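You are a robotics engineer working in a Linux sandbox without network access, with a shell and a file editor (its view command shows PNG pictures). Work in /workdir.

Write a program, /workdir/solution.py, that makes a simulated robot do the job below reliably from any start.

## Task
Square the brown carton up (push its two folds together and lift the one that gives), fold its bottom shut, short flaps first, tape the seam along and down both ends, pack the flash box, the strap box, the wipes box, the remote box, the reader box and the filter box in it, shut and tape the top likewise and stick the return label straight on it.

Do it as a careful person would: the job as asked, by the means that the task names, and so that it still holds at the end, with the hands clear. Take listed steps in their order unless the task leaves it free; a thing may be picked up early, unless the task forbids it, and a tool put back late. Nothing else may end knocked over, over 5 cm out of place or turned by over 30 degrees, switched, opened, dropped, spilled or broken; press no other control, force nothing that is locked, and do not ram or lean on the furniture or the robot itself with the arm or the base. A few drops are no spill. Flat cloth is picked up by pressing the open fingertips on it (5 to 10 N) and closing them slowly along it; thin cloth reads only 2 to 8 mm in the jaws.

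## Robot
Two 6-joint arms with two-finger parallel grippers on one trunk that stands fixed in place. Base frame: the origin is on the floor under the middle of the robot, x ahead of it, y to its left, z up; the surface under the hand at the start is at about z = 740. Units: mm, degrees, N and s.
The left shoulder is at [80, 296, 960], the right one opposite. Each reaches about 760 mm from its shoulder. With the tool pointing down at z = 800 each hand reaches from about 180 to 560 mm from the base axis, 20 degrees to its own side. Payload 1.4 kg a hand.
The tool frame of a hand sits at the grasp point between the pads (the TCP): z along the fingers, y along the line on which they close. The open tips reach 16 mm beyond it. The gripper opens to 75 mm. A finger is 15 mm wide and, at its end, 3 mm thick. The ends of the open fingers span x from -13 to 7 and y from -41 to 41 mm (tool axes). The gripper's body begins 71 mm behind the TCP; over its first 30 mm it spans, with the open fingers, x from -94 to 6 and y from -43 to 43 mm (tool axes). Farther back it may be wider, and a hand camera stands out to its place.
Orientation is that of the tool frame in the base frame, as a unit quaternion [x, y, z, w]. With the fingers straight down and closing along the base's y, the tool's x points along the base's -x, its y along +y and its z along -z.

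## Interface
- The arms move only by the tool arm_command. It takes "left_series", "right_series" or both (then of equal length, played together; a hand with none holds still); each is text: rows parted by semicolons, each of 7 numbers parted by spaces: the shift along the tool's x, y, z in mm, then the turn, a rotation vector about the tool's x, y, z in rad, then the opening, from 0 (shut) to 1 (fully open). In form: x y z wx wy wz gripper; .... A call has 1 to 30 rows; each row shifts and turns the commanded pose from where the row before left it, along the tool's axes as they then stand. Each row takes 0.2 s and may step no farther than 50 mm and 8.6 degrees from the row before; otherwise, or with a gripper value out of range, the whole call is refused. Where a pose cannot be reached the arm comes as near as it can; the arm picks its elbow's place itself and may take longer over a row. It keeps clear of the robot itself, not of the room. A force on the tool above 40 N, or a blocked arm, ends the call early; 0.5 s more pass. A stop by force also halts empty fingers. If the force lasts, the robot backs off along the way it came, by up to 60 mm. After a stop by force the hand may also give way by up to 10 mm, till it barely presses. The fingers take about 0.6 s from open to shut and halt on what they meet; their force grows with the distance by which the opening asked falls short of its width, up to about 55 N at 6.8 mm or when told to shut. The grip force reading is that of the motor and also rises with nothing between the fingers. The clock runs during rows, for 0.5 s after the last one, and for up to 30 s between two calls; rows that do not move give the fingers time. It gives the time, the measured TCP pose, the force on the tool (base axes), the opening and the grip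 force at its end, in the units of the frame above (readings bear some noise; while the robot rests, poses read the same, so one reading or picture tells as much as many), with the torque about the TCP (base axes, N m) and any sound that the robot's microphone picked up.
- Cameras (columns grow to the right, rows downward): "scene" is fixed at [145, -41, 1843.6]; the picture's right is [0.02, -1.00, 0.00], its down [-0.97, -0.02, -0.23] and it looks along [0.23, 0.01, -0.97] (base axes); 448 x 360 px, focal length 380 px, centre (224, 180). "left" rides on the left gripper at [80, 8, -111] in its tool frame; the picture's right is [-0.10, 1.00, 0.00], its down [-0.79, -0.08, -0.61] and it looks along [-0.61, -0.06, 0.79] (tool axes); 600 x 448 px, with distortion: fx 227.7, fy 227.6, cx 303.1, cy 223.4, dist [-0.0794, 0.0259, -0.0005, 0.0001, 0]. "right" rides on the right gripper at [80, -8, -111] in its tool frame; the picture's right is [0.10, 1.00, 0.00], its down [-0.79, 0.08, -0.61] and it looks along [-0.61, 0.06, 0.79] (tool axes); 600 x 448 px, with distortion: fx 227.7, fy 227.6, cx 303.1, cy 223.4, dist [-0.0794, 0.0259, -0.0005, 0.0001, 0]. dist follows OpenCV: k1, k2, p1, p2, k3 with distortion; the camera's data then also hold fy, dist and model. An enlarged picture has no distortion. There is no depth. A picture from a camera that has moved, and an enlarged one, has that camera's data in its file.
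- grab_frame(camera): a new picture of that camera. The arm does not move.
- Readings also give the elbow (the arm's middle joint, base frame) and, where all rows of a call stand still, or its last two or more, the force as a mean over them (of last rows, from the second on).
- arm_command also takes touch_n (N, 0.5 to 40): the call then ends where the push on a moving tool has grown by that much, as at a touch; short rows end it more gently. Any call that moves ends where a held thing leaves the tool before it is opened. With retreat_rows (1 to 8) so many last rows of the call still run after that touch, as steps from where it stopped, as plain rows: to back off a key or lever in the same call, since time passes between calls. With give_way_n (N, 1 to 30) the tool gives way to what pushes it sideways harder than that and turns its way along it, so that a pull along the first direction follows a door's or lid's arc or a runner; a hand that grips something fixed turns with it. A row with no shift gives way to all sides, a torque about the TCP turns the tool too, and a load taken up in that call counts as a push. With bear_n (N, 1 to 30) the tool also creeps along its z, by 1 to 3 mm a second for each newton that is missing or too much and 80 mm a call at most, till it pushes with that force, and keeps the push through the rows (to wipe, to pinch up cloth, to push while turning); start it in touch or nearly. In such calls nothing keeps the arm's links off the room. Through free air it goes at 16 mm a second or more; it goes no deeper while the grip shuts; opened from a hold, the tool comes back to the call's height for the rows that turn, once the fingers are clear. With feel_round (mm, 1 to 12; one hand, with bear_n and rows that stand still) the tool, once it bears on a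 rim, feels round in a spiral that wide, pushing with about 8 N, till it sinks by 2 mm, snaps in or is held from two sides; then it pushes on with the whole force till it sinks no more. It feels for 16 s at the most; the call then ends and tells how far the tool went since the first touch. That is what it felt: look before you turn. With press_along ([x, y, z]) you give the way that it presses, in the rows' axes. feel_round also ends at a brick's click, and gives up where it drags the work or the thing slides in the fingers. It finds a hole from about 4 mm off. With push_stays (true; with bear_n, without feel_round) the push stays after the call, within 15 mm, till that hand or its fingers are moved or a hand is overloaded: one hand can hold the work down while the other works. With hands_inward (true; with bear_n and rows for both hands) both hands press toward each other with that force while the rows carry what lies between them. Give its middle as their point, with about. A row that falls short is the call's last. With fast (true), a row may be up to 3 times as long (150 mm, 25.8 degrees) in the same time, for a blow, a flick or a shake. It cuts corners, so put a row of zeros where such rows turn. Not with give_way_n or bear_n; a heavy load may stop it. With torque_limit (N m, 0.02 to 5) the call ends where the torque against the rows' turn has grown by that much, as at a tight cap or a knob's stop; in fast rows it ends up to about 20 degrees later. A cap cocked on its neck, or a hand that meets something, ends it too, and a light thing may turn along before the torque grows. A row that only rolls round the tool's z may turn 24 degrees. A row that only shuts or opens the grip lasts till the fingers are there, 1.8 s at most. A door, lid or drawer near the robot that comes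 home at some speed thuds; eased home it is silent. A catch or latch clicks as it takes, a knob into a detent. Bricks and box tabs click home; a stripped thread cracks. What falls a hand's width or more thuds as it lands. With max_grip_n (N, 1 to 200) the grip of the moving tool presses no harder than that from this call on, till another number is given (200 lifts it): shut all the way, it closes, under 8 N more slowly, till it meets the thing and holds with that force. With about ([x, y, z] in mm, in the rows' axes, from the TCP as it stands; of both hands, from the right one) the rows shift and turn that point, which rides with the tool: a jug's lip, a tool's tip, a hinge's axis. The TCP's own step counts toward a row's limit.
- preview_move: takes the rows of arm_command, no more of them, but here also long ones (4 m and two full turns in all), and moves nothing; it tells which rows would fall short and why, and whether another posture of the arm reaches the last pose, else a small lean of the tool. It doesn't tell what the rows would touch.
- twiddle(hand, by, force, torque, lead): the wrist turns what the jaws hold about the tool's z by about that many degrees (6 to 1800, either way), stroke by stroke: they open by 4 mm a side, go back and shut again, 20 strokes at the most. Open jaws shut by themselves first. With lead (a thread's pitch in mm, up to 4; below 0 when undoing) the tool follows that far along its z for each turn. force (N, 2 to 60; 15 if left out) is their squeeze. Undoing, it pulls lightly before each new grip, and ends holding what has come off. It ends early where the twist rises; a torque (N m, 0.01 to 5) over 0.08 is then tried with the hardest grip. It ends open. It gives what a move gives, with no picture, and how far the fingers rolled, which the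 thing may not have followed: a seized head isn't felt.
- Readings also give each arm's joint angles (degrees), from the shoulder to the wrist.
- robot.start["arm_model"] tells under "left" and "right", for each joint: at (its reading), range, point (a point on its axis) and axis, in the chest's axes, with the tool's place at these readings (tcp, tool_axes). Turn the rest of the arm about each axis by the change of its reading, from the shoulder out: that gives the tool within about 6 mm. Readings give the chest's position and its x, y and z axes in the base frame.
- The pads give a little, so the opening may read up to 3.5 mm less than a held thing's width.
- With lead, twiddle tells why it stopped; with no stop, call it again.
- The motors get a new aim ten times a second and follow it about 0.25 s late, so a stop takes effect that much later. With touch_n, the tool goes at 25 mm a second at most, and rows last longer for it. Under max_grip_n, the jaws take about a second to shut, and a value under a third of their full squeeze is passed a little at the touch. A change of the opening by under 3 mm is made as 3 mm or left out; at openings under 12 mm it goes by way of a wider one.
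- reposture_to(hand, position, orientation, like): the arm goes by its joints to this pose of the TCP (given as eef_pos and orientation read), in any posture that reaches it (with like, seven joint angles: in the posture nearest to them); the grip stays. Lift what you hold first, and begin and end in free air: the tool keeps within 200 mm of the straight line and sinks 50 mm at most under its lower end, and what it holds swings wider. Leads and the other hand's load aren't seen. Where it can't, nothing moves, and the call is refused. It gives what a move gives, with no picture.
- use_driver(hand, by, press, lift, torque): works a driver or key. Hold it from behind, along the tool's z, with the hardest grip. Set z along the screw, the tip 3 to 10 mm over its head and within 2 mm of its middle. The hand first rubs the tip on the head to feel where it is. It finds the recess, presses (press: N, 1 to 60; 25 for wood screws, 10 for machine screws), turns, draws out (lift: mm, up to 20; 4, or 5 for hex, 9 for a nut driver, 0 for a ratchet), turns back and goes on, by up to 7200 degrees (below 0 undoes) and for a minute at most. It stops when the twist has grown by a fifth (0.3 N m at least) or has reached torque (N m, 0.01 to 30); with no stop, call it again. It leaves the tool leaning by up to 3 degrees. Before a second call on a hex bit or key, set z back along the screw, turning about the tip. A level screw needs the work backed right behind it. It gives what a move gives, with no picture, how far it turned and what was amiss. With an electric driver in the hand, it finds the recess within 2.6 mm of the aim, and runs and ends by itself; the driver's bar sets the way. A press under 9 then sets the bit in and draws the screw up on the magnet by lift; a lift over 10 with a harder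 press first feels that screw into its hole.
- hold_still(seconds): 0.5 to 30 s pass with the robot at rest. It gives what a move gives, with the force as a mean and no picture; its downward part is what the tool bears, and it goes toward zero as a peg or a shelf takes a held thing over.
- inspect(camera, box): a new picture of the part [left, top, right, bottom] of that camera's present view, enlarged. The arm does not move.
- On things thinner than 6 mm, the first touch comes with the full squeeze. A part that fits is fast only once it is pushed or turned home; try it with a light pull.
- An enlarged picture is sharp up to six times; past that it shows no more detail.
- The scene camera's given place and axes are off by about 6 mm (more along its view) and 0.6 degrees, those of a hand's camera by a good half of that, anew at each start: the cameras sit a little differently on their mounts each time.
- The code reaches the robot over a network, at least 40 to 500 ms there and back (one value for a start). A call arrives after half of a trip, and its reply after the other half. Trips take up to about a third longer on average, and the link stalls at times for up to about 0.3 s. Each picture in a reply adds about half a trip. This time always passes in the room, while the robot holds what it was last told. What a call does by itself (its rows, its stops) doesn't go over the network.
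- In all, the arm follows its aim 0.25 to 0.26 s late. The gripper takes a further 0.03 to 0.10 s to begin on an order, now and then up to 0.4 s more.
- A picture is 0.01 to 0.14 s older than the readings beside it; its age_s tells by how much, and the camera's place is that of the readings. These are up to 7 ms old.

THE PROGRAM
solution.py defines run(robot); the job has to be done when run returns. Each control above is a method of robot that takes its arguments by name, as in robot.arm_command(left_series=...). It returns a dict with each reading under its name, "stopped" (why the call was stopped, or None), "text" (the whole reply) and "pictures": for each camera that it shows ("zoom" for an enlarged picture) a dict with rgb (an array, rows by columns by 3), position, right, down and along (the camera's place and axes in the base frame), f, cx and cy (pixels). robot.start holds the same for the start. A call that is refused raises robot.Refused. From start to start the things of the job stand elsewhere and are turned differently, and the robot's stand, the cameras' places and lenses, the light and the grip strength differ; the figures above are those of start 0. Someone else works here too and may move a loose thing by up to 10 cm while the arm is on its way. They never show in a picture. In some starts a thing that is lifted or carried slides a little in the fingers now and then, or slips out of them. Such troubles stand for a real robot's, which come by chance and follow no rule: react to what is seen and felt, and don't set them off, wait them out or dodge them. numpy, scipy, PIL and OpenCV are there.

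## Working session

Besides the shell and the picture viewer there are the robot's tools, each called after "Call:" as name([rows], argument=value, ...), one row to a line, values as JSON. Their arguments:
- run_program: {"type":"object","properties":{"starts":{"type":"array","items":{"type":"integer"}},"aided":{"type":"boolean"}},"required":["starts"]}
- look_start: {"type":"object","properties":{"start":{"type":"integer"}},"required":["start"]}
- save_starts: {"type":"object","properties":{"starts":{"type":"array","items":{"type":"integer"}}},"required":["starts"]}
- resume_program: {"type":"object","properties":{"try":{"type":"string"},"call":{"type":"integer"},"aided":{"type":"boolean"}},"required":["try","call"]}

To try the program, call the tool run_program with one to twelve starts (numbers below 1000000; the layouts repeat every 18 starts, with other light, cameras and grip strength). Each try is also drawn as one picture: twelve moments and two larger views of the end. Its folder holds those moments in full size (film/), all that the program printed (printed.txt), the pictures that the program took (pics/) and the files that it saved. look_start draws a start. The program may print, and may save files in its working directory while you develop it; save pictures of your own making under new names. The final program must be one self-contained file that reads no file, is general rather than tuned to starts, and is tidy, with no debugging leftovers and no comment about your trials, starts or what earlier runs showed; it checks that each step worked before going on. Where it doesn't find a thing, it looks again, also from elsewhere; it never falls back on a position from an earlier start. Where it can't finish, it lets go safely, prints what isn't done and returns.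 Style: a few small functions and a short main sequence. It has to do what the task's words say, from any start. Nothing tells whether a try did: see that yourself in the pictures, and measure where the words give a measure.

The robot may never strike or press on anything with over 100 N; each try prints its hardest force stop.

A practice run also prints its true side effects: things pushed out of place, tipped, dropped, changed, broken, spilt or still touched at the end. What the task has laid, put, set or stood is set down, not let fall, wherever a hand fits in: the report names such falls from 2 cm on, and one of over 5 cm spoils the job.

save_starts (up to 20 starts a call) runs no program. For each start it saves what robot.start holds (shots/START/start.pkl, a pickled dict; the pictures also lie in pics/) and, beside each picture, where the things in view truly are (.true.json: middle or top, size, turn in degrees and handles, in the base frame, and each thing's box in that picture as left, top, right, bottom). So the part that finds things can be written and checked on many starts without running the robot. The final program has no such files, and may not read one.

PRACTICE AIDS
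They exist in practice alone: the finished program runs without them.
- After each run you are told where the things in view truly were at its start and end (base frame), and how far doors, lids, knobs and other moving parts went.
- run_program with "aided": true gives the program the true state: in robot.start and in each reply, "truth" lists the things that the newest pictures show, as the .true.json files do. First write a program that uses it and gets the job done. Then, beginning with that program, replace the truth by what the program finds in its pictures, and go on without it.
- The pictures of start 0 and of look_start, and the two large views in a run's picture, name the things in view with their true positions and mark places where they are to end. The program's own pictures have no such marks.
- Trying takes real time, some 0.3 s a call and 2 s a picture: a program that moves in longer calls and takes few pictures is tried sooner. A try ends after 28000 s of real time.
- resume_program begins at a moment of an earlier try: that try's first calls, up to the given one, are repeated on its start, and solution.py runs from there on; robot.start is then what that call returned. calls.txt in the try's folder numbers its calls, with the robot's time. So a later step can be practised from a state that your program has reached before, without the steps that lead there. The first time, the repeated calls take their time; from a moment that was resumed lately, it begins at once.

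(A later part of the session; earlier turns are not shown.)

Call:
run_program(starts=[412,417,423,424,425,426,427,428,429,430,431,432])

```text
start 412: the program ran to its end; ended at 1769 s after 897 calls; force stops 0; side effects: none; picture: runs/149_start412/film.png
truly, at the start (base frame, mm): brown carton middle [500.0, 48.0, 742.0], turned -92.0 degrees; flash box middle [554.0, 377.0, 764.0], turned -85.0 degrees; brown carton inside top [455.0, 49.0, 818.0], turned -92.0 degrees; strap box middle [562.0, 287.0, 760.0], turned -85.0 degrees; wipes box middle [349.0, 358.0, 758.0], turned -85.0 degrees; remote box middle [350.0, 267.0, 757.0], turned -85.0 degrees; reader box middle [452.0, 277.0, 755.0], turned -85.0 degrees; filter box middle [449.0, 367.0, 754.0], turned -85.0 degrees; return label middle [540.0, -485.0, 815.0], turned -71.0 degrees; loan tray middle [453.0, 323.0, 746.0], turned -85.0 degrees; brown carton back bottom flap middle [407.0, -100.0, 751.0], turned to 0.0 degrees (shut 90.0, open 0.0); brown carton front bottom flap middle [411.0, 50.0, 742.0], turned to 0.0 degrees (shut 90.0, open 0.0); brown carton left bottom flap middle [416.0, 85.0, 748.0], turned to 0.0 degrees (shut 90.0, open 0.0); brown carton back wall middle [496.0, -102.0, 751.0], turned to 178.0 degrees (shut 90.0, open 0.0); brown carton left wall middle [501.0, 83.0, 748.0], turned to 2.0 degrees (shut 90.0, open 0.0); brown carton left top flap middle [586.0, 80.0, 748.0], turned to 0.0 degrees (shut 90.0, open 0.0)
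truly, at the end (base frame, mm): brown carton middle [385.0, 91.0, 792.0], turned 21.0 degrees; flash box middle [384.0, -39.0, 767.0], turned 112.0 degrees; brown carton inside top [412.0, 19.0, 748.0], turned 21.0 degrees; strap box middle [353.0, 39.0, 763.0], turned 113.0 degrees; wipes box middle [352.0, 38.0, 793.0], turned 116.0 degrees; remote box middle [384.0, -36.0, 800.0], turned 107.0 degrees; reader box middle [448.0, 75.0, 758.0], turned -73.0 degrees; filter box middle [479.0, 3.0, 757.0], turned -69.0 degrees; return label middle [415.0, -12.0, 845.0], turned -70.0 degrees; loan tray middle [453.0, 323.0, 746.0], turned -85.0 degrees
truly, parts that move: brown carton back bottom flap turns from 90 (shut) to 0 (open) degrees: 0 at the start, 0 to 90.4 on the way, 90 at the end; brown carton front bottom flap turns from 90 (shut) to 0 (open) degrees: 0 at the start, 0 to 90.4 on the way, 90 at the end; brown carton left bottom flap turns from 90 (shut) to 0 (open) degrees: 0 at the start, 0 to 145.8 on the way, 89.7 at the end; brown carton back wall turns from 90 (shut) to 0 (open) degrees: 178 at the start, 45 to 178 on the way, 91.8 at the end; brown carton left wall turns from 90 (shut) to 0 (open) degrees: 2 at the start, 2 to 111.9 on the way, 88.2 at the end; brown carton left top flap turns from 90 (shut) to 0 (open) degrees: 0 at the start, 0 to 109.1 on the way, 89.9 at the end; brown carton back top flap turns from 90 (shut) to 0 (open) degrees: 0 at the start, -2 to 90.5 on the way, 90.2 at the end; brown carton front top flap turns from 90 (shut) to 0 (open) degrees: 0 at the start, -1.7 to 90.3 on the way, 90.2 at the end

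start 417: the program ran to its end; ended at 1886 s after 909 calls; force stops 0; side effects: none; picture: runs/149_start417/film.png
truly, at the start (base frame, mm): brown carton middle [500.0, 205.0, 742.0], turned -90.0 degrees; flash box middle [448.0, 382.0, 764.0], turned 95.0 degrees; brown carton inside top [455.0, 205.0, 818.0], turned -90.0 degrees; strap box middle [439.0, 472.0, 760.0], turned 95.0 degrees; wipes box middle [652.0, 401.0, 758.0], turned 95.0 degrees; remote box middle [651.0, 492.0, 757.0], turned 95.0 degrees; reader box middle [549.0, 482.0, 755.0], turned 95.0 degrees; filter box middle [552.0, 392.0, 754.0], turned 95.0 degrees; return label middle [574.0, -310.0, 815.0], turned -90.0 degrees; brown carton back bottom flap middle [411.0, 55.0, 751.0], turned to 0.0 degrees (shut 90.0, open 0.0); brown carton left bottom flap middle [415.0, 240.0, 748.0], turned to 0.0 degrees (shut 90.0, open 0.0); brown carton front bottom flap middle [411.0, 205.0, 742.0], turned to 0.0 degrees (shut 90.0, open 0.0); brown carton back wall middle [500.0, 55.0, 751.0], turned to 178.0 degrees (shut 90.0, open 0.0); brown carton left wall middle [500.0, 240.0, 748.0], turned to 2.0 degrees (shut 90.0, open 0.0); loan tray middle [548.0, 436.0, 746.0], turned 95.0 degrees; brown carton back top flap middle [589.0, 55.0, 751.0], turned to 0.0 degrees (shut 90.0, open 0.0)
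truly, at the end (base frame, mm): brown carton middle [425.0, 104.0, 792.0], turned 14.0 degrees; flash box middle [407.0, -19.0, 767.0], turned -77.0 degrees; brown carton inside top [444.0, 29.0, 748.0], turned 14.0 degrees; strap box middle [389.0, 52.0, 763.0], turned -74.0 degrees; wipes box middle [393.0, 52.0, 793.0], turned -75.0 degrees; remote box middle [412.0, -14.0, 800.0], turned -74.0 degrees; reader box middle [485.0, 81.0, 758.0], turned 101.0 degrees; filter box middle [503.0, 8.0, 757.0], turned 105.0 degrees; return label middle [444.0, -4.0, 845.0], turned -77.0 degrees
truly, parts that move: brown carton back bottom flap turns from 90 (shut) to 0 (open) degrees: 0 at the start, 0 to 90.3 on the way, 90 at the end; brown carton left bottom flap turns from 90 (shut) to 0 (open) degrees: 0 at the start, 0 to 143.5 on the way, 89.7 at the end; brown carton front bottom flap turns from 90 (shut) to 0 (open) degrees: 0 at the start, 0 to 90.5 on the way, 90 at the end; brown carton back wall turns from 90 (shut) to 0 (open) degrees: 178 at the start, 45 to 178 on the way, 91.4 at the end; brown carton left wall turns from 90 (shut) to 0 (open) degrees: 2 at the start, 2 to 104.5 on the way, 88.6 at the end; brown carton back top flap turns from 90 (shut) to 0 (open) degrees: 0 at the start, -1.1 to 90.5 on the way, 90.2 at the end; brown carton left top flap turns from 90 (shut) to 0 (open) degrees: 0 at the start, -0.4 to 109.1 on the way, 89.9 at the end; brown carton front top flap turns from 90 (shut) to 0 (open) degrees: 0 at the start, -1.3 to 90.3 on the way, 90.2 at the end

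start 423: the program ran to its end; ended at 1716 s after 868 calls; force stops 0; side effects: none; picture: runs/149_start423/film.png
truly, at the start (base frame, mm): flash box middle [675.0, 360.0, 764.0], turned -88.0 degrees; brown carton inside top [499.0, 81.0, 818.0], turned -105.0 degrees; strap box middle [678.0, 270.0, 760.0], turned -88.0 degrees; wipes box middle [470.0, 352.0, 758.0], turned -88.0 degrees; remote box middle [465.0, 262.0, 757.0], turned -88.0 degrees; reader box middle [568.0, 266.0, 755.0], turned -88.0 degrees; filter box middle [570.0, 356.0, 754.0], turned -88.0 degrees; return label middle [607.0, -470.0, 815.0], turned -84.0 degrees; brown carton back bottom flap middle [418.0, -53.0, 751.0], turned to 0.0 degrees (shut 90.0, open 0.0); brown carton right bottom flap middle [412.0, -87.0, 744.0], turned to -0.0 degrees (shut 90.0, open 0.0); brown carton back wall middle [503.0, -76.0, 751.0], turned to 178.0 degrees (shut 90.0, open 0.0); brown carton front bottom flap middle [457.0, 92.0, 742.0], turned to 0.0 degrees (shut 90.0, open 0.0); brown carton left bottom flap middle [469.0, 125.0, 748.0], turned to 0.0 degrees (shut 90.0, open 0.0); brown carton back top flap middle [589.0, -99.0, 751.0], turned to 0.0 degrees (shut 90.0, open 0.0); brown carton left wall middle [551.0, 103.0, 748.0], turned to 2.0 degrees (shut 90.0, open 0.0); brown carton front top flap middle [628.0, 46.0, 742.0], turned to 0.0 degrees (shut 90.0, open 0.0)
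truly, at the end (base frame, mm): brown carton middle [522.0, 70.0, 792.0], turned -25.0 degrees; flash box middle [430.0, -15.0, 767.0], turned 65.0 degrees; brown carton inside top [489.0, 1.0, 748.0], turned -25.0 degrees; wipes box middle [459.0, 58.0, 793.0], turned 69.0 degrees; remote box middle [426.0, -18.0, 800.0], turned 59.0 degrees; filter box middle [518.0, -56.0, 757.0], turned -115.0 degrees; return label middle [607.0, -470.0, 815.0], turned -84.0 degrees
truly, parts that move: brown carton back bottom flap turns from 90 (shut) to 0 (open) degrees: 0 at the start, 0 to 90.4 on the way, 90 at the end; brown carton right bottom flap turns from 90 (shut) to 0 (open) degrees: -0 at the start, -0 to 141.9 on the way, 89.8 at the end; brown carton back wall turns from 90 (shut) to 0 (open) degrees: 178 at the start, 45 to 178 on the way, 91.1 at the end; brown carton front bottom flap turns from 90 (shut) to 0 (open) degrees: 0 at the start, 0 to 90.5 on the way, 90 at the end; brown carton left bottom flap turns from 90 (shut) to 0 (open) degrees: 0 at the start, 0 to 141.5 on the way, 89.7 at the end; brown carton back top flap turns from 90 (shut) to 0 (open) degrees: 0 at the start, -1.8 to 90.5 on the way, 53.3 at the end; brown carton left wall turns from 90 (shut) to 0 (open) degrees: 2 at the start, 2 to 110.9 on the way, 88.9 at the end; brown carton front top flap turns from 90 (shut) to 0 (open) degrees: 0 at the start, -0.7 to 90.3 on the way, 52.6 at the end
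Stopped, as the tape gun is not to be seen. Not done: shut and tape the top, set the carton ready for the label, put the tape gun back, stick the label on

start 424: the program ran to its end; ended at 1499 s after 851 calls; force stops 0; side effects: none; picture: runs/149_start424/film.png
truly, at the start (base frame, mm): brown carton middle [409.0, 175.0, 742.0], turned -71.0 degrees; flash box middle [580.0, 514.0, 764.0], turned -90.0 degrees; brown carton inside top [367.0, 160.0, 818.0], turned -71.0 degrees; strap box middle [580.0, 424.0, 760.0], turned -90.0 degrees; wipes box middle [375.0, 514.0, 758.0], turned -90.0 degrees; remote box middle [367.0, 424.0, 757.0], turned -90.0 degrees; reader box middle [470.0, 424.0, 755.0], turned -90.0 degrees; filter box middle [475.0, 514.0, 754.0], turned -90.0 degrees; return label middle [575.0, -346.0, 815.0], turned -118.0 degrees; brown carton back bottom flap middle [375.0, 4.0, 751.0], turned to 0.0 degrees (shut 90.0, open 0.0); brown carton front bottom flap middle [325.0, 146.0, 742.0], turned to 0.0 degrees (shut 90.0, open 0.0); brown carton left bottom flap middle [317.0, 180.0, 748.0], turned to 0.0 degrees (shut 90.0, open 0.0); brown carton back wall middle [459.0, 34.0, 751.0], turned to 178.0 degrees (shut 90.0, open 0.0); brown carton left wall middle [397.0, 208.0, 748.0], turned to 2.0 degrees (shut 90.0, open 0.0); brown carton back top flap middle [542.0, 63.0, 751.0], turned to 0.0 degrees (shut 90.0, open 0.0); brown carton front top flap middle [493.0, 204.0, 742.0], turned to 0.0 degrees (shut 90.0, open 0.0)
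truly, at the end (base frame, mm): brown carton middle [374.0, 135.0, 792.0], turned 24.0 degrees; flash box middle [376.0, 12.0, 767.0], turned 109.0 degrees; brown carton inside top [406.0, 66.0, 748.0], turned 24.0 degrees; strap box middle [350.0, 80.0, 763.0], turned 113.0 degrees; wipes box middle [348.0, 79.0, 793.0], turned 113.0 degrees; remote box middle [369.0, 27.0, 800.0], turned 107.0 degrees; reader box middle [431.0, 124.0, 758.0], turned -66.0 degrees; filter box middle [461.0, 57.0, 757.0], turned -62.0 degrees; return label middle [411.0, 37.0, 845.0], turned -63.0 degrees; loan tray middle [475.0, 470.0, 746.0], turned -90.0 degrees
truly, parts that move: brown carton back bottom flap turns from 90 (shut) to 0 (open) degrees: 0 at the start, -0.3 to 90.4 on the way, 90 at the end; brown carton front bottom flap turns from 90 (shut) to 0 (open) degrees: 0 at the start, 0 to 90.4 on the way, 90 at the end; brown carton left bottom flap turns from 90 (shut) to 0 (open) degrees: 0 at the start, -0.8 to 142.7 on the way, 89.7 at the end; brown carton back wall turns from 90 (shut) to 0 (open) degrees: 178 at the start, 45 to 178 on the way, 91.2 at the end; brown carton left wall turns from 90 (shut) to 0 (open) degrees: 2 at the start, 2 to 114.3 on the way, 88.8 at the end; brown carton back top flap turns from 90 (shut) to 0 (open) degrees: 0 at the start, -0.1 to 90.6 on the way, 90.1 at the end; brown carton front top flap turns from 90 (shut) to 0 (open) degrees: 0 at the start, -0.8 to 90.3 on the way, 90.2 at the end; brown carton left top flap turns from 90 (shut) to 0 (open) degrees: 0 at the start, -5.4 to 109.1 on the way, 89.8 at the end

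start 425: the program ran to its end; ended at 2235 s after 1163 calls; force stops 0; side effects: none; picture: runs/149_start425/film.png
truly, at the start (base frame, mm): brown carton middle [514.0, 215.0, 742.0], turned -68.0 degrees; flash box middle [635.0, 508.0, 764.0], turned -91.0 degrees; brown carton inside top [473.0, 198.0, 818.0], turned -68.0 degrees; strap box middle [633.0, 418.0, 760.0], turned -91.0 degrees; wipes box middle [430.0, 512.0, 758.0], turned -91.0 degrees; remote box middle [420.0, 422.0, 757.0], turned -91.0 degrees; reader box middle [523.0, 420.0, 755.0], turned -91.0 degrees; filter box middle [530.0, 510.0, 754.0], turned -91.0 degrees; return label middle [624.0, -329.0, 815.0], turned -89.0 degrees; brown carton left bottom flap middle [422.0, 215.0, 748.0], turned to 0.0 degrees (shut 90.0, open 0.0); brown carton back bottom flap middle [489.0, 43.0, 751.0], turned to 0.0 degrees (shut 90.0, open 0.0); brown carton right bottom flap middle [506.0, 12.0, 744.0], turned to -0.0 degrees (shut 90.0, open 0.0); brown carton left wall middle [501.0, 247.0, 748.0], turned to 2.0 degrees (shut 90.0, open 0.0); loan tray middle [529.0, 466.0, 746.0], turned -91.0 degrees; brown carton front bottom flap middle [432.0, 181.0, 742.0], turned to 0.0 degrees (shut 90.0, open 0.0); red tape gun middle [514.0, -129.0, 769.0], turned 7.0 degrees
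truly, at the end (base frame, mm): brown carton middle [441.0, 367.0, 792.0], turned 14.0 degrees; flash box middle [420.0, 244.0, 767.0], turned 102.0 degrees; brown carton inside top [459.0, 293.0, 748.0], turned 14.0 degrees; strap box middle [398.0, 320.0, 763.0], turned 104.0 degrees; wipes box middle [403.0, 316.0, 793.0], turned 107.0 degrees; remote box middle [426.0, 242.0, 800.0], turned 103.0 degrees; reader box middle [501.0, 349.0, 758.0], turned -81.0 degrees; filter box middle [523.0, 276.0, 757.0], turned -75.0 degrees; return label middle [624.0, -329.0, 815.0], turned -89.0 degrees; brown carton left top flap middle [390.0, 277.0, 840.0], turned to 88.7 degrees (shut 90.0, open 0.0); brown carton front top flap middle [448.0, 338.0, 866.0], turned to 52.8 degrees (shut 90.0, open 0.0); brown carton left wall middle [354.0, 266.0, 792.0], turned to 87.8 degrees (shut 90.0, open 0.0); brown carton left bottom flap middle [390.0, 277.0, 745.0], turned to 89.7 degrees (shut 90.0, open 0.0); brown carton front bottom flap middle [450.0, 330.0, 742.0], turned to 90.0 degrees (shut 90.0, open 0.0); brown carton back top flap middle [476.0, 249.0, 866.0], turned to 53.3 degrees (shut 90.0, open 0.0)
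truly, parts that move: brown carton left bottom flap turns from 90 (shut) to 0 (open) degrees: 0 at the start, 0 to 144.4 on the way, 89.7 at the end; brown carton back bottom flap turns from 90 (shut) to 0 (open) degrees: 0 at the start, 0 to 90.4 on the way, 90 at the end; brown carton right bottom flap turns from 90 (shut) to 0 (open) degrees: -0 at the start, -0 to 145.5 on the way, 89.7 at the end; brown carton left wall turns from 90 (shut) to 0 (open) degrees: 2 at the start, 2 to 113.5 on the way, 87.8 at the end; brown carton front bottom flap turns from 90 (shut) to 0 (open) degrees: 0 at the start, 0 to 90.4 on the way, 90 at the end; brown carton back wall turns from 90 (shut) to 0 (open) degrees: 178 at the start, 45 to 178 on the way, 92.2 at the end; brown carton left top flap turns from 90 (shut) to 0 (open) degrees: 0 at the start, -4.1 to 109.1 on the way, 88.7 at the end; brown carton front top flap turns from 90 (shut) to 0 (open) degrees: 0 at the start, -1.3 to 90.3 on the way, 52.8 at the end
Stopped, as the right arm was stopped on its way. Not done: shut and tape the top, set the carton ready for the label, put the tape gun back, stick the label on

start 426: the program ran to its end; ended at 1367 s after 757 calls; force stops 0; side effects: none; picture: runs/149_start426/film.png
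truly, at the start (base frame, mm): brown carton middle [397.0, 62.0, 742.0], turned -71.0 degrees; flash box middle [584.0, 364.0, 764.0], turned -90.0 degrees; brown carton inside top [355.0, 47.0, 818.0], turned -71.0 degrees; strap box middle [583.0, 274.0, 760.0], turned -90.0 degrees; wipes box middle [379.0, 365.0, 758.0], turned -90.0 degrees; remote box middle [370.0, 275.0, 757.0], turned -90.0 degrees; reader box middle [473.0, 275.0, 755.0], turned -90.0 degrees; filter box middle [479.0, 365.0, 754.0], turned -90.0 degrees; return label middle [550.0, -477.0, 815.0], turned -111.0 degrees; brown carton front bottom flap middle [313.0, 33.0, 742.0], turned to 0.0 degrees (shut 90.0, open 0.0); brown carton left bottom flap middle [305.0, 67.0, 748.0], turned to 0.0 degrees (shut 90.0, open 0.0); brown carton back bottom flap middle [362.0, -109.0, 751.0], turned to 0.0 degrees (shut 90.0, open 0.0); brown carton left wall middle [385.0, 95.0, 748.0], turned to 2.0 degrees (shut 90.0, open 0.0); brown carton back wall middle [446.0, -80.0, 751.0], turned to 178.0 degrees (shut 90.0, open 0.0); loan tray middle [479.0, 321.0, 746.0], turned -90.0 degrees; brown carton left top flap middle [466.0, 123.0, 748.0], turned to 0.0 degrees (shut 90.0, open 0.0)
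truly, at the end (base frame, mm): brown carton middle [386.0, 94.0, 792.0], turned 21.0 degrees; flash box middle [385.0, -32.0, 767.0], turned 111.0 degrees; brown carton inside top [414.0, 22.0, 748.0], turned 21.0 degrees; strap box middle [357.0, 40.0, 763.0], turned 113.0 degrees; wipes box middle [359.0, 39.0, 793.0], turned 114.0 degrees; remote box middle [388.0, -25.0, 800.0], turned 109.0 degrees; reader box middle [446.0, 78.0, 758.0], turned -73.0 degrees; filter box middle [472.0, 6.0, 757.0], turned -68.0 degrees; return label middle [423.0, -4.0, 845.0], turned -67.0 degrees; loan tray middle [479.0, 321.0, 746.0], turned -90.0 degrees
truly, parts that move: brown carton front bottom flap turns from 90 (shut) to 0 (open) degrees: 0 at the start, 0 to 90.4 on the way, 90 at the end; brown carton left bottom flap turns from 90 (shut) to 0 (open) degrees: 0 at the start, 0 to 144.6 on the way, 89.7 at the end; brown carton back bottom flap turns from 90 (shut) to 0 (open) degrees: 0 at the start, 0 to 90.4 on the way, 90 at the end; brown carton left wall turns from 90 (shut) to 0 (open) degrees: 2 at the start, 2 to 108.4 on the way, 87.9 at the end; brown carton back wall turns from 90 (shut) to 0 (open) degrees: 178 at the start, 45 to 178 on the way, 92.1 at the end; brown carton left top flap turns from 90 (shut) to 0 (open) degrees: 0 at the start, -1 to 109.1 on the way, 89.9 at the end; brown carton front top flap turns from 90 (shut) to 0 (open) degrees: 0 at the start, -0.5 to 90.3 on the way, 90.2 at the end; brown carton back top flap turns from 90 (shut) to 0 (open) degrees: 0 at the start, -1.5 to 90.4 on the way, 90.2 at the end

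start 427: the program ran to its end; ended at 1614 s after 826 calls; force stops 0; side effects: none; picture: runs/149_start427/film.png
truly, at the start (base frame, mm): brown carton middle [394.0, 127.0, 742.0], turned -93.0 degrees; flash box middle [515.0, 416.0, 764.0], turned -91.0 degrees; brown carton inside top [350.0, 129.0, 818.0], turned -93.0 degrees; strap box middle [514.0, 326.0, 760.0], turned -91.0 degrees; wipes box middle [310.0, 419.0, 758.0], turned -91.0 degrees; remote box middle [301.0, 329.0, 757.0], turned -91.0 degrees; reader box middle [404.0, 328.0, 755.0], turned -91.0 degrees; filter box middle [410.0, 418.0, 754.0], turned -91.0 degrees; return label middle [513.0, -462.0, 815.0], turned -56.0 degrees; brown carton back bottom flap middle [297.0, -18.0, 751.0], turned to 0.0 degrees (shut 90.0, open 0.0); brown carton back wall middle [386.0, -23.0, 751.0], turned to 178.0 degrees (shut 90.0, open 0.0); brown carton front bottom flap middle [305.0, 132.0, 742.0], turned to 0.0 degrees (shut 90.0, open 0.0); brown carton left bottom flap middle [311.0, 167.0, 748.0], turned to 0.0 degrees (shut 90.0, open 0.0); brown carton back top flap middle [474.0, -28.0, 751.0], turned to 0.0 degrees (shut 90.0, open 0.0); brown carton left wall middle [396.0, 162.0, 748.0], turned to 2.0 degrees (shut 90.0, open 0.0); loan tray middle [409.0, 374.0, 746.0], turned -91.0 degrees
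truly, at the end (base frame, mm): brown carton middle [395.0, 110.0, 792.0], turned 22.0 degrees; brown carton inside top [424.0, 38.0, 748.0], turned 22.0 degrees; strap box middle [363.0, 53.0, 763.0], turned 113.0 degrees; wipes box middle [358.0, 55.0, 793.0], turned 116.0 degrees; remote box middle [393.0, -20.0, 800.0], turned 108.0 degrees; reader box middle [457.0, 98.0, 758.0], turned -71.0 degrees; filter box middle [487.0, 24.0, 757.0], turned -67.0 degrees; return label middle [420.0, 4.0, 845.0], turned -68.0 degrees; loan tray middle [409.0, 374.0, 746.0], turned -91.0 degrees; label feeder middle [534.0, -448.0, 777.0], turned -56.0 degrees; red tape gun middle [415.0, -248.0, 769.0], turned 7.0 degrees
truly, parts that move: brown carton back bottom flap turns from 90 (shut) to 0 (open) degrees: 0 at the start, 0 to 90.4 on the way, 90 at the end; brown carton back wall turns from 90 (shut) to 0 (open) degrees: 178 at the start, 45 to 178 on the way, 92.2 at the end; brown carton front bottom flap turns from 90 (shut) to 0 (open) degrees: 0 at the start, 0 to 90.4 on the way, 90 at the end; brown carton left bottom flap turns from 90 (shut) to 0 (open) degrees: 0 at the start, 0 to 144.8 on the way, 89.7 at the end; brown carton back top flap turns from 90 (shut) to 0 (open) degrees: 0 at the start, -2 to 90.4 on the way, 90 at the end; brown carton left wall turns from 90 (shut) to 0 (open) degrees: 2 at the start, 2 to 107.8 on the way, 87.8 at the end; brown carton front top flap turns from 90 (shut) to 0 (open) degrees: 0 at the start, -0.9 to 90.3 on the way, 90 at the end; brown carton left top flap turns from 90 (shut) to 0 (open) degrees: 0 at the start, -1.5 to 109.1 on the way, 89.7 at the end

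start 428: the program ran to its end; ended at 1665 s after 805 calls; force stops 0; side effects: none; picture: runs/149_start428/film.png
truly, at the start (base frame, mm): flash box middle [630.0, 364.0, 764.0], turned -90.0 degrees; brown carton inside top [485.0, 65.0, 818.0], turned -93.0 degrees; strap box middle [630.0, 274.0, 760.0], turned -90.0 degrees; wipes box middle [425.0, 364.0, 758.0], turned -90.0 degrees; remote box middle [417.0, 274.0, 757.0], turned -90.0 degrees; reader box middle [520.0, 274.0, 755.0], turned -90.0 degrees; filter box middle [525.0, 364.0, 754.0], turned -90.0 degrees; return label middle [617.0, -485.0, 815.0], turned -82.0 degrees; loan tray middle [525.0, 320.0, 746.0], turned -90.0 degrees; brown carton back bottom flap middle [433.0, -83.0, 751.0], turned to 0.0 degrees (shut 90.0, open 0.0); brown carton left bottom flap middle [446.0, 102.0, 748.0], turned to 0.0 degrees (shut 90.0, open 0.0); brown carton front bottom flap middle [441.0, 67.0, 742.0], turned to 0.0 degrees (shut 90.0, open 0.0); brown carton back wall middle [522.0, -87.0, 751.0], turned to 178.0 degrees (shut 90.0, open 0.0); brown carton left wall middle [531.0, 98.0, 748.0], turned to 2.0 degrees (shut 90.0, open 0.0); red tape gun middle [497.0, -290.0, 769.0], turned 10.0 degrees; brown carton left top flap middle [616.0, 93.0, 748.0], turned to 0.0 degrees (shut 90.0, open 0.0)
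truly, at the end (base frame, mm): brown carton middle [424.0, 73.0, 792.0], turned 14.0 degrees; flash box middle [405.0, -48.0, 767.0], turned 101.0 degrees; brown carton inside top [443.0, -2.0, 748.0], turned 14.0 degrees; strap box middle [388.0, 27.0, 763.0], turned 105.0 degrees; wipes box middle [387.0, 25.0, 793.0], turned 112.0 degrees; remote box middle [406.0, -51.0, 800.0], turned 100.0 degrees; reader box middle [488.0, 53.0, 758.0], turned -80.0 degrees; filter box middle [501.0, -25.0, 757.0], turned -74.0 degrees; return label middle [445.0, -27.0, 845.0], turned -74.0 degrees
truly, parts that move: brown carton back bottom flap turns from 90 (shut) to 0 (open) degrees: 0 at the start, 0 to 90.4 on the way, 90 at the end; brown carton left bottom flap turns from 90 (shut) to 0 (open) degrees: 0 at the start, 0 to 146.8 on the way, 89.7 at the end; brown carton front bottom flap turns from 90 (shut) to 0 (open) degrees: 0 at the start, 0 to 90.4 on the way, 90 at the end; brown carton back wall turns from 90 (shut) to 0 (open) degrees: 178 at the start, 45 to 178 on the way, 92.3 at the end; brown carton left wall turns from 90 (shut) to 0 (open) degrees: 2 at the start, 2 to 109 on the way, 87.7 at the end; brown carton left top flap turns from 90 (shut) to 0 (open) degrees: 0 at the start, -1.5 to 109.1 on the way, 89.7 at the end; brown carton back top flap turns from 90 (shut) to 0 (open) degrees: 0 at the start, -3.2 to 90.4 on the way, 90 at the end; brown carton front top flap turns from 90 (shut) to 0 (open) degrees: 0 at the start, -1.5 to 90.3 on the way, 89.9 at the end

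start 429: the program ran to its end; ended at 1584 s after 814 calls; force stops 0; side effects: none; picture: runs/149_start429/film.png
truly, at the start (base frame, mm): brown carton middle [391.0, 107.0, 742.0], turned -99.0 degrees; flash box middle [488.0, 411.0, 764.0], turned -93.0 degrees; brown carton inside top [347.0, 114.0, 818.0], turned -99.0 degrees; strap box middle [484.0, 321.0, 760.0], turned -93.0 degrees; wipes box middle [283.0, 421.0, 758.0], turned -93.0 degrees; remote box middle [271.0, 331.0, 757.0], turned -93.0 degrees; reader box middle [374.0, 326.0, 755.0], turned -93.0 degrees; filter box middle [383.0, 416.0, 754.0], turned -93.0 degrees; return label middle [363.0, -450.0, 815.0], turned -80.0 degrees; brown carton back bottom flap middle [281.0, -28.0, 751.0], turned to 0.0 degrees (shut 90.0, open 0.0); brown carton back wall middle [368.0, -41.0, 751.0], turned to 178.0 degrees (shut 90.0, open 0.0); brown carton front bottom flap middle [303.0, 121.0, 742.0], turned to 0.0 degrees (shut 90.0, open 0.0); brown carton left bottom flap middle [312.0, 155.0, 748.0], turned to 0.0 degrees (shut 90.0, open 0.0); brown carton left wall middle [396.0, 142.0, 748.0], turned to 2.0 degrees (shut 90.0, open 0.0); brown carton back top flap middle [456.0, -54.0, 751.0], turned to 0.0 degrees (shut 90.0, open 0.0); brown carton front top flap middle [479.0, 94.0, 742.0], turned to 0.0 degrees (shut 90.0, open 0.0)
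truly, at the end (base frame, mm): brown carton middle [385.0, 103.0, 792.0], turned 20.0 degrees; flash box middle [384.0, -20.0, 767.0], turned 110.0 degrees; brown carton inside top [411.0, 31.0, 748.0], turned 20.0 degrees; strap box middle [354.0, 51.0, 763.0], turned 111.0 degrees; wipes box middle [353.0, 52.0, 793.0], turned 114.0 degrees; remote box middle [379.0, -3.0, 800.0], turned 109.0 degrees; reader box middle [447.0, 88.0, 758.0], turned -73.0 degrees; filter box middle [474.0, 14.0, 757.0], turned -70.0 degrees; return label middle [410.0, 1.0, 845.0], turned -70.0 degrees; label feeder middle [389.0, -446.0, 777.0], turned -80.0 degrees; loan tray middle [381.0, 372.0, 746.0], turned -93.0 degrees; red tape gun middle [386.0, -237.0, 769.0], turned 12.0 degrees
truly, parts that move: brown carton back bottom flap turns from 90 (shut) to 0 (open) degrees: 0 at the start, 0 to 90.4 on the way, 90 at the end; brown carton back wall turns from 90 (shut) to 0 (open) degrees: 178 at the start, 45 to 178 on the way, 91.9 at the end; brown carton front bottom flap turns from 90 (shut) to 0 (open) degrees: 0 at the start, 0 to 90.4 on the way, 90 at the end; brown carton left bottom flap turns from 90 (shut) to 0 (open) degrees: 0 at the start, 0 to 146.1 on the way, 89.7 at the end; brown carton left wall turns from 90 (shut) to 0 (open) degrees: 2 at the start, 2 to 108.7 on the way, 88.1 at the end; brown carton back top flap turns from 90 (shut) to 0 (open) degrees: 0 at the start, -1.5 to 90.5 on the way, 90.2 at the end; brown carton front top flap turns from 90 (shut) to 0 (open) degrees: 0 at the start, -1.5 to 90.3 on the way, 90.2 at the end; brown carton left top flap turns from 90 (shut) to 0 (open) degrees: 0 at the start, 0 to 109.1 on the way,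 89.9 at the end

start 430: the program ran to its end; ended at 1755 s after 864 calls; force stops 0; side effects: none; picture: runs/149_start430/film.png
truly, at the start (base frame, mm): brown carton middle [500.0, 48.0, 742.0], turned -92.0 degrees; flash box middle [554.0, 377.0, 764.0], turned -85.0 degrees; brown carton inside top [455.0, 49.0, 818.0], turned -92.0 degrees; strap box middle [562.0, 287.0, 760.0], turned -85.0 degrees; wipes box middle [349.0, 358.0, 758.0], turned -85.0 degrees; remote box middle [350.0, 267.0, 757.0], turned -85.0 degrees; reader box middle [452.0, 277.0, 755.0], turned -85.0 degrees; filter box middle [449.0, 367.0, 754.0], turned -85.0 degrees; return label middle [540.0, -485.0, 815.0], turned -71.0 degrees; brown carton back bottom flap middle [407.0, -100.0, 751.0], turned to 0.0 degrees (shut 90.0, open 0.0); brown carton front bottom flap middle [411.0, 50.0, 742.0], turned to 0.0 degrees (shut 90.0, open 0.0); brown carton left bottom flap middle [416.0, 85.0, 748.0], turned to 0.0 degrees (shut 90.0, open 0.0); brown carton back wall middle [496.0, -102.0, 751.0], turned to 178.0 degrees (shut 90.0, open 0.0); loan tray middle [453.0, 323.0, 746.0], turned -85.0 degrees; brown carton left wall middle [501.0, 83.0, 748.0], turned to 2.0 degrees (shut 90.0, open 0.0); brown carton back top flap middle [585.0, -105.0, 751.0], turned to 0.0 degrees (shut 90.0, open 0.0)
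truly, at the end (base frame, mm): brown carton middle [383.0, 92.0, 792.0], turned 22.0 degrees; flash box middle [385.0, -34.0, 767.0], turned 115.0 degrees; brown carton inside top [412.0, 21.0, 748.0], turned 22.0 degrees; strap box middle [355.0, 40.0, 763.0], turned 114.0 degrees; wipes box middle [356.0, 39.0, 793.0], turned 116.0 degrees; remote box middle [386.0, -37.0, 800.0], turned 110.0 degrees; reader box middle [451.0, 79.0, 758.0], turned -68.0 degrees; filter box middle [484.0, 5.0, 757.0], turned -65.0 degrees; return label middle [418.0, -7.0, 845.0], turned -70.0 degrees; loan tray middle [453.0, 323.0, 746.0], turned -85.0 degrees
truly, parts that move: brown carton back bottom flap turns from 90 (shut) to 0 (open) degrees: 0 at the start, 0 to 90.3 on the way, 90 at the end; brown carton front bottom flap turns from 90 (shut) to 0 (open) degrees: 0 at the start, -0.1 to 90.4 on the way, 90 at the end; brown carton left bottom flap turns from 90 (shut) to 0 (open) degrees: 0 at the start, -0.7 to 146.2 on the way, 89.7 at the end; brown carton back wall turns from 90 (shut) to 0 (open) degrees: 178 at the start, 45 to 178 on the way, 92 at the end; brown carton left wall turns from 90 (shut) to 0 (open) degrees: 2 at the start, 2 to 113.8 on the way, 88 at the end; brown carton back top flap turns from 90 (shut) to 0 (open) degrees: 0 at the start, -1.4 to 90.5 on the way, 90.1 at the end; brown carton front top flap turns from 90 (shut) to 0 (open) degrees: 0 at the start, -3 to 90.3 on the way, 90.1 at the end; brown carton left top flap turns from 90 (shut) to 0 (open) degrees: 0 at the start, 0 to 109.1 on the way, 89.8 at the end

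start 431: the program ran to its end; ended at 1347 s after 776 calls; force stops 0; side effects: none; picture: runs/149_start431/film.png
truly, at the start (base frame, mm): brown carton middle [371.0, 156.0, 742.0], turned -94.0 degrees; flash box middle [522.0, 470.0, 764.0], turned -86.0 degrees; brown carton inside top [326.0, 159.0, 818.0], turned -94.0 degrees; strap box middle [529.0, 380.0, 760.0], turned -86.0 degrees; wipes box middle [318.0, 454.0, 758.0], turned -86.0 degrees; remote box middle [317.0, 364.0, 757.0], turned -86.0 degrees; reader box middle [419.0, 372.0, 755.0], turned -86.0 degrees; filter box middle [417.0, 462.0, 754.0], turned -86.0 degrees; return label middle [423.0, -415.0, 815.0], turned -67.0 degrees; brown carton back bottom flap middle [272.0, 12.0, 751.0], turned to 0.0 degrees (shut 90.0, open 0.0); brown carton back wall middle [361.0, 6.0, 751.0], turned to 178.0 degrees (shut 90.0, open 0.0); brown carton front bottom flap middle [282.0, 162.0, 742.0], turned to 0.0 degrees (shut 90.0, open 0.0); brown carton left bottom flap middle [288.0, 197.0, 748.0], turned to 0.0 degrees (shut 90.0, open 0.0); brown carton back top flap middle [449.0, 0.0, 751.0], turned to 0.0 degrees (shut 90.0, open 0.0); brown carton left wall middle [373.0, 191.0, 748.0], turned to 2.0 degrees (shut 90.0, open 0.0); loan tray middle [421.0, 418.0, 746.0], turned -86.0 degrees
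truly, at the end (base frame, mm): brown carton middle [366.0, 113.0, 792.0], turned 23.0 degrees; flash box middle [369.0, -16.0, 767.0], turned 112.0 degrees; brown carton inside top [395.0, 43.0, 748.0], turned 23.0 degrees; strap box middle [337.0, 56.0, 763.0], turned 115.0 degrees; wipes box middle [332.0, 58.0, 793.0], turned 118.0 degrees; remote box middle [377.0, -14.0, 800.0], turned 109.0 degrees; reader box middle [431.0, 99.0, 758.0], turned -69.0 degrees; filter box middle [465.0, 28.0, 757.0], turned -67.0 degrees; return label middle [402.0, 12.0, 845.0], turned -67.0 degrees; loan tray middle [421.0, 418.0, 746.0], turned -86.0 degrees; label feeder middle [447.0, -405.0, 777.0], turned -67.0 degrees
truly, parts that move: brown carton back bottom flap turns from 90 (shut) to 0 (open) degrees: 0 at the start, 0 to 90.4 on the way, 90 at the end; brown carton back wall turns from 90 (shut) to 0 (open) degrees: 178 at the start, 45 to 178 on the way, 91.5 at the end; brown carton front bottom flap turns from 90 (shut) to 0 (open) degrees: 0 at the start, 0 to 90.4 on the way, 90 at the end; brown carton left bottom flap turns from 90 (shut) to 0 (open) degrees: 0 at the start, 0 to 144.1 on the way, 89.7 at the end; brown carton back top flap turns from 90 (shut) to 0 (open) degrees: 0 at the start, -1.5 to 90.4 on the way, 90.2 at the end; brown carton left wall turns from 90 (shut) to 0 (open) degrees: 2 at the start, 2 to 108.1 on the way, 88.5 at the end; brown carton front top flap turns from 90 (shut) to 0 (open) degrees: 0 at the start, -1.1 to 90.3 on the way, 90.2 at the end; brown carton left top flap turns from 90 (shut) to 0 (open) degrees: 0 at the start, 0 to 109.1 on the way, 89.9 at the end

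start 432: the program ran to its end; ended at 1479 s after 740 calls; force stops 0; side effects: none; picture: runs/149_start432/film.png
truly, at the start (base frame, mm): brown carton middle [400.0, 5.0, 742.0], turned -90.0 degrees; flash box middle [530.0, 314.0, 764.0], turned -90.0 degrees; brown carton inside top [355.0, 5.0, 818.0], turned -90.0 degrees; strap box middle [530.0, 224.0, 760.0], turned -90.0 degrees; wipes box middle [325.0, 314.0, 758.0], turned -90.0 degrees; remote box middle [317.0, 224.0, 757.0], turned -90.0 degrees; reader box middle [420.0, 224.0, 755.0], turned -90.0 degrees; filter box middle [425.0, 314.0, 754.0], turned -90.0 degrees; return label middle [474.0, -510.0, 815.0], turned -90.0 degrees; brown carton back bottom flap middle [311.0, -145.0, 751.0], turned to 0.0 degrees (shut 90.0, open 0.0); brown carton front bottom flap middle [311.0, 5.0, 742.0], turned to 0.0 degrees (shut 90.0, open 0.0); brown carton left bottom flap middle [315.0, 40.0, 748.0], turned to 0.0 degrees (shut 90.0, open 0.0); brown carton back wall middle [400.0, -145.0, 751.0], turned to 178.0 degrees (shut 90.0, open 0.0); brown carton left wall middle [400.0, 40.0, 748.0], turned to 2.0 degrees (shut 90.0, open 0.0); brown carton back top flap middle [489.0, -145.0, 751.0], turned to 0.0 degrees (shut 90.0, open 0.0); brown carton front top flap middle [489.0, 5.0, 742.0], turned to 0.0 degrees (shut 90.0, open 0.0)
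truly, at the end (base frame, mm): brown carton middle [403.0, 86.0, 792.0], turned 19.0 degrees; flash box middle [395.0, -33.0, 767.0], turned 106.0 degrees; brown carton inside top [427.0, 13.0, 748.0], turned 19.0 degrees; strap box middle [374.0, 35.0, 763.0], turned 109.0 degrees; wipes box middle [374.0, 34.0, 793.0], turned 110.0 degrees; remote box middle [387.0, -20.0, 800.0], turned 108.0 degrees; reader box middle [465.0, 67.0, 758.0], turned -74.0 degrees; filter box middle [488.0, -4.0, 757.0], turned -69.0 degrees; return label middle [435.0, -14.0, 845.0], turned -72.0 degrees; red tape gun middle [428.0, -357.0, 769.0], turned 10.0 degrees; label feeder middle [500.0, -510.0, 777.0], turned -90.0 degrees; loan tray middle [425.0, 270.0, 746.0], turned -90.0 degrees
truly, parts that move: brown carton back bottom flap turns from 90 (shut) to 0 (open) degrees: 0 at the start, -0.6 to 90.4 on the way, 90 at the end; brown carton front bottom flap turns from 90 (shut) to 0 (open) degrees: 0 at the start, 0 to 90.4 on the way, 90 at the end; brown carton left bottom flap turns from 90 (shut) to 0 (open) degrees: 0 at the start, 0 to 148.1 on the way, 89.7 at the end; brown carton back wall turns from 90 (shut) to 0 (open) degrees: 178 at the start, 45 to 178 on the way, 91.9 at the end; brown carton left wall turns from 90 (shut) to 0 (open) degrees: 2 at the start, 2 to 107.1 on the way, 88.1 at the end; brown carton back top flap turns from 90 (shut) to 0 (open) degrees: 0 at the start, -1.1 to 90.5 on the way, 90.2 at the end; brown carton front top flap turns from 90 (shut) to 0 (open) degrees: 0 at the start, -0.9 to 90.3 on the way, 90.2 at the end; brown carton left top flap turns from 90 (shut) to 0 (open) degrees: 0 at the start, -0.1 to 109.1 on the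 way, 89.9 at the end
```

```bash
cd /workdir && cmp solution.py dev/v4.py && for d in runs/149_start*; do echo -n "$d $(wc -c < $d/printed.txt); "; done; python3 - <<'E'
import cv2,numpy as np
ims=[cv2.imread(f'/workdir/runs/149_start{s}/film.png') for s in (423,425)]
cv2.imwrite('/workdir/pics/m.png',np.vstack([ims[0][200:],ims[1][200:]]))
ends=[cv2.imread(f'/workdir/runs/149_start{s}/film.png')[400:600,995:1245] for s in (412,417,424,426,427,428,429,430,431,432)]
cv2.imwrite('/workdir/pics/m2.png',cv2.resize(np.vstack([np.hstack(ends[:5]),np.hstack(ends[5:])]),None,fx=1.4,fy=1.4,interpolation=cv2.INTER_CUBIC))
E
```

```text
runs/149_start412 0; runs/149_start417 0; runs/149_start423 155; runs/149_start424 0; runs/149_start425 161; runs/149_start426 0; runs/149_start427 0; runs/149_start428 0; runs/149_start429 0; runs/149_start430 0; runs/149_start431 0; runs/149_start432 0; 
```

View /workdir/pics/m.png

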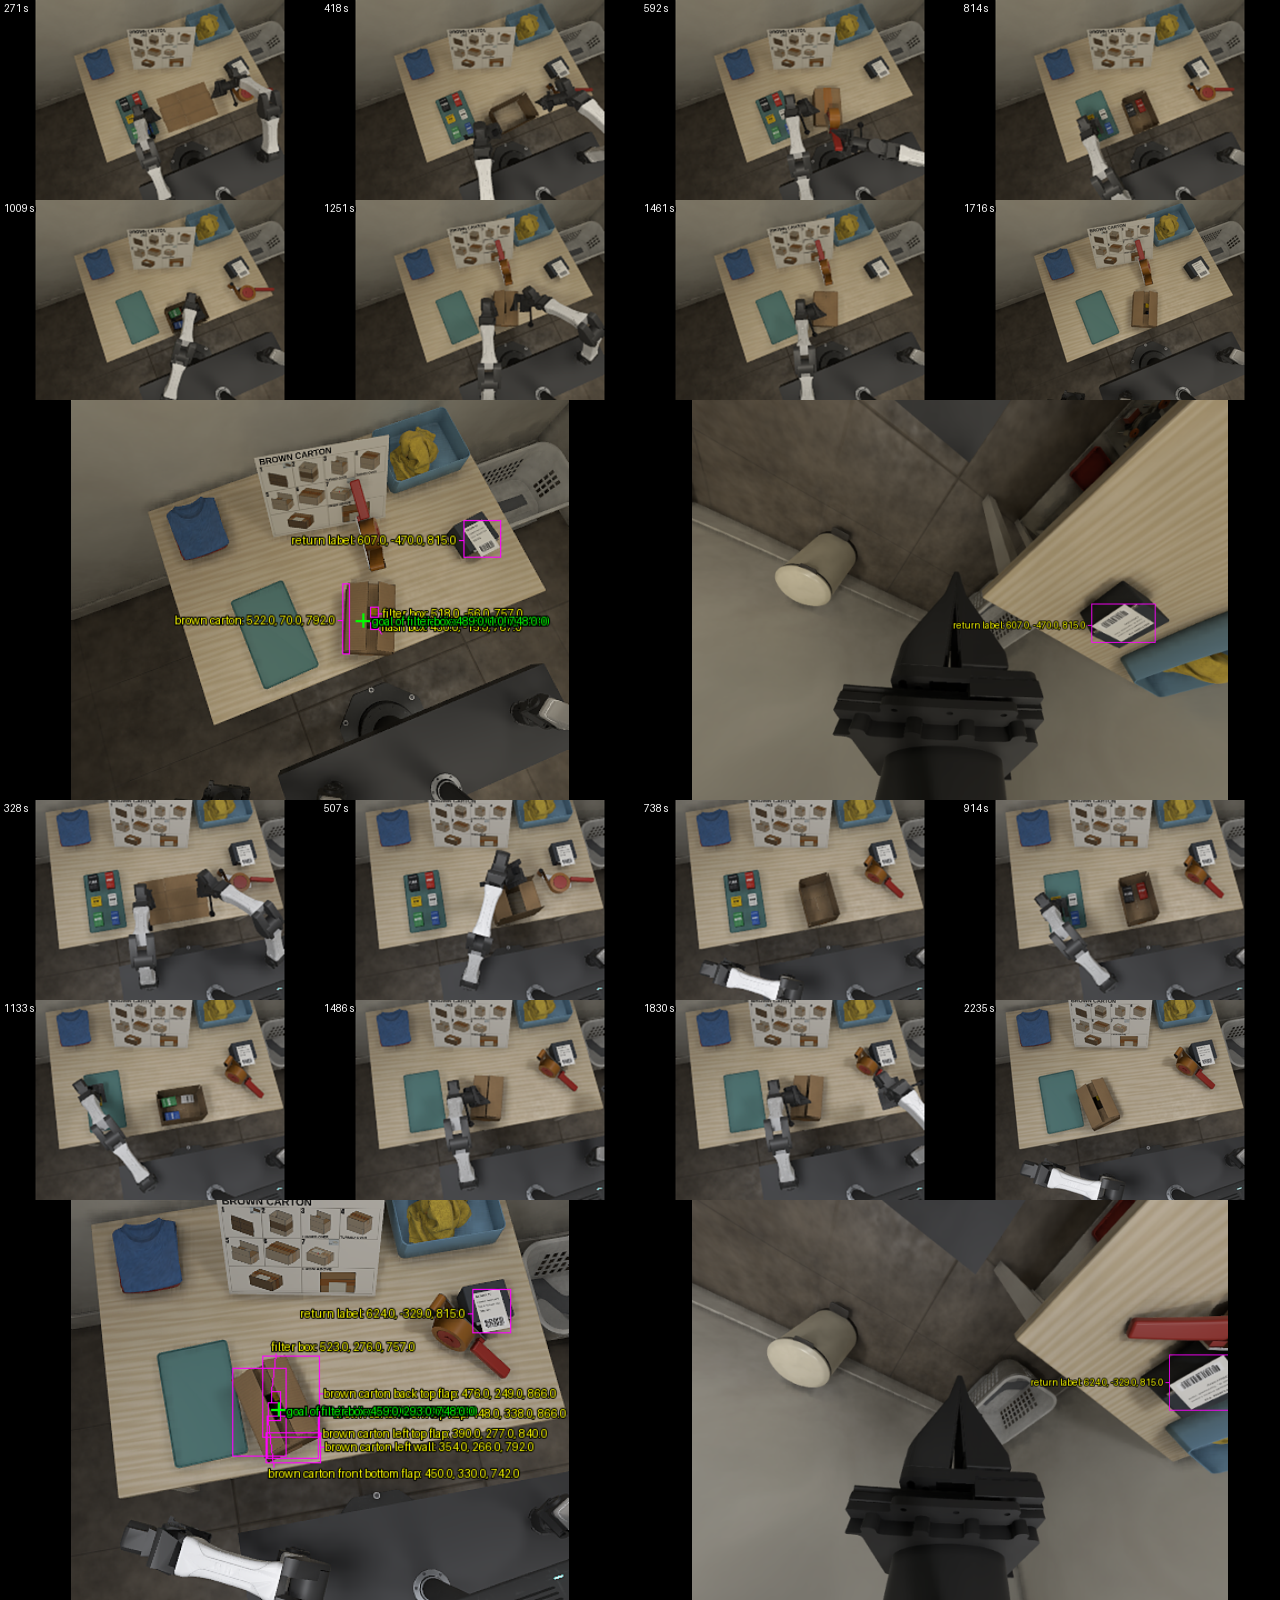

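View /workdir/pics/m2.png

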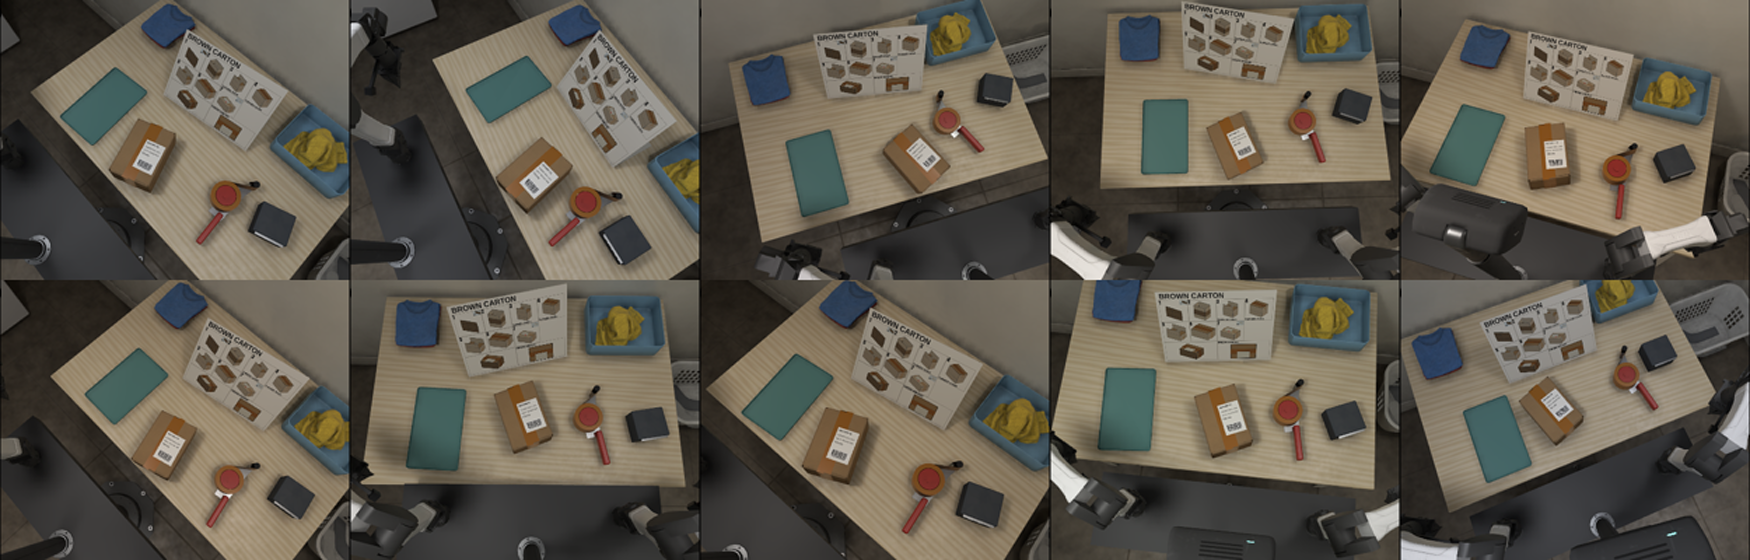

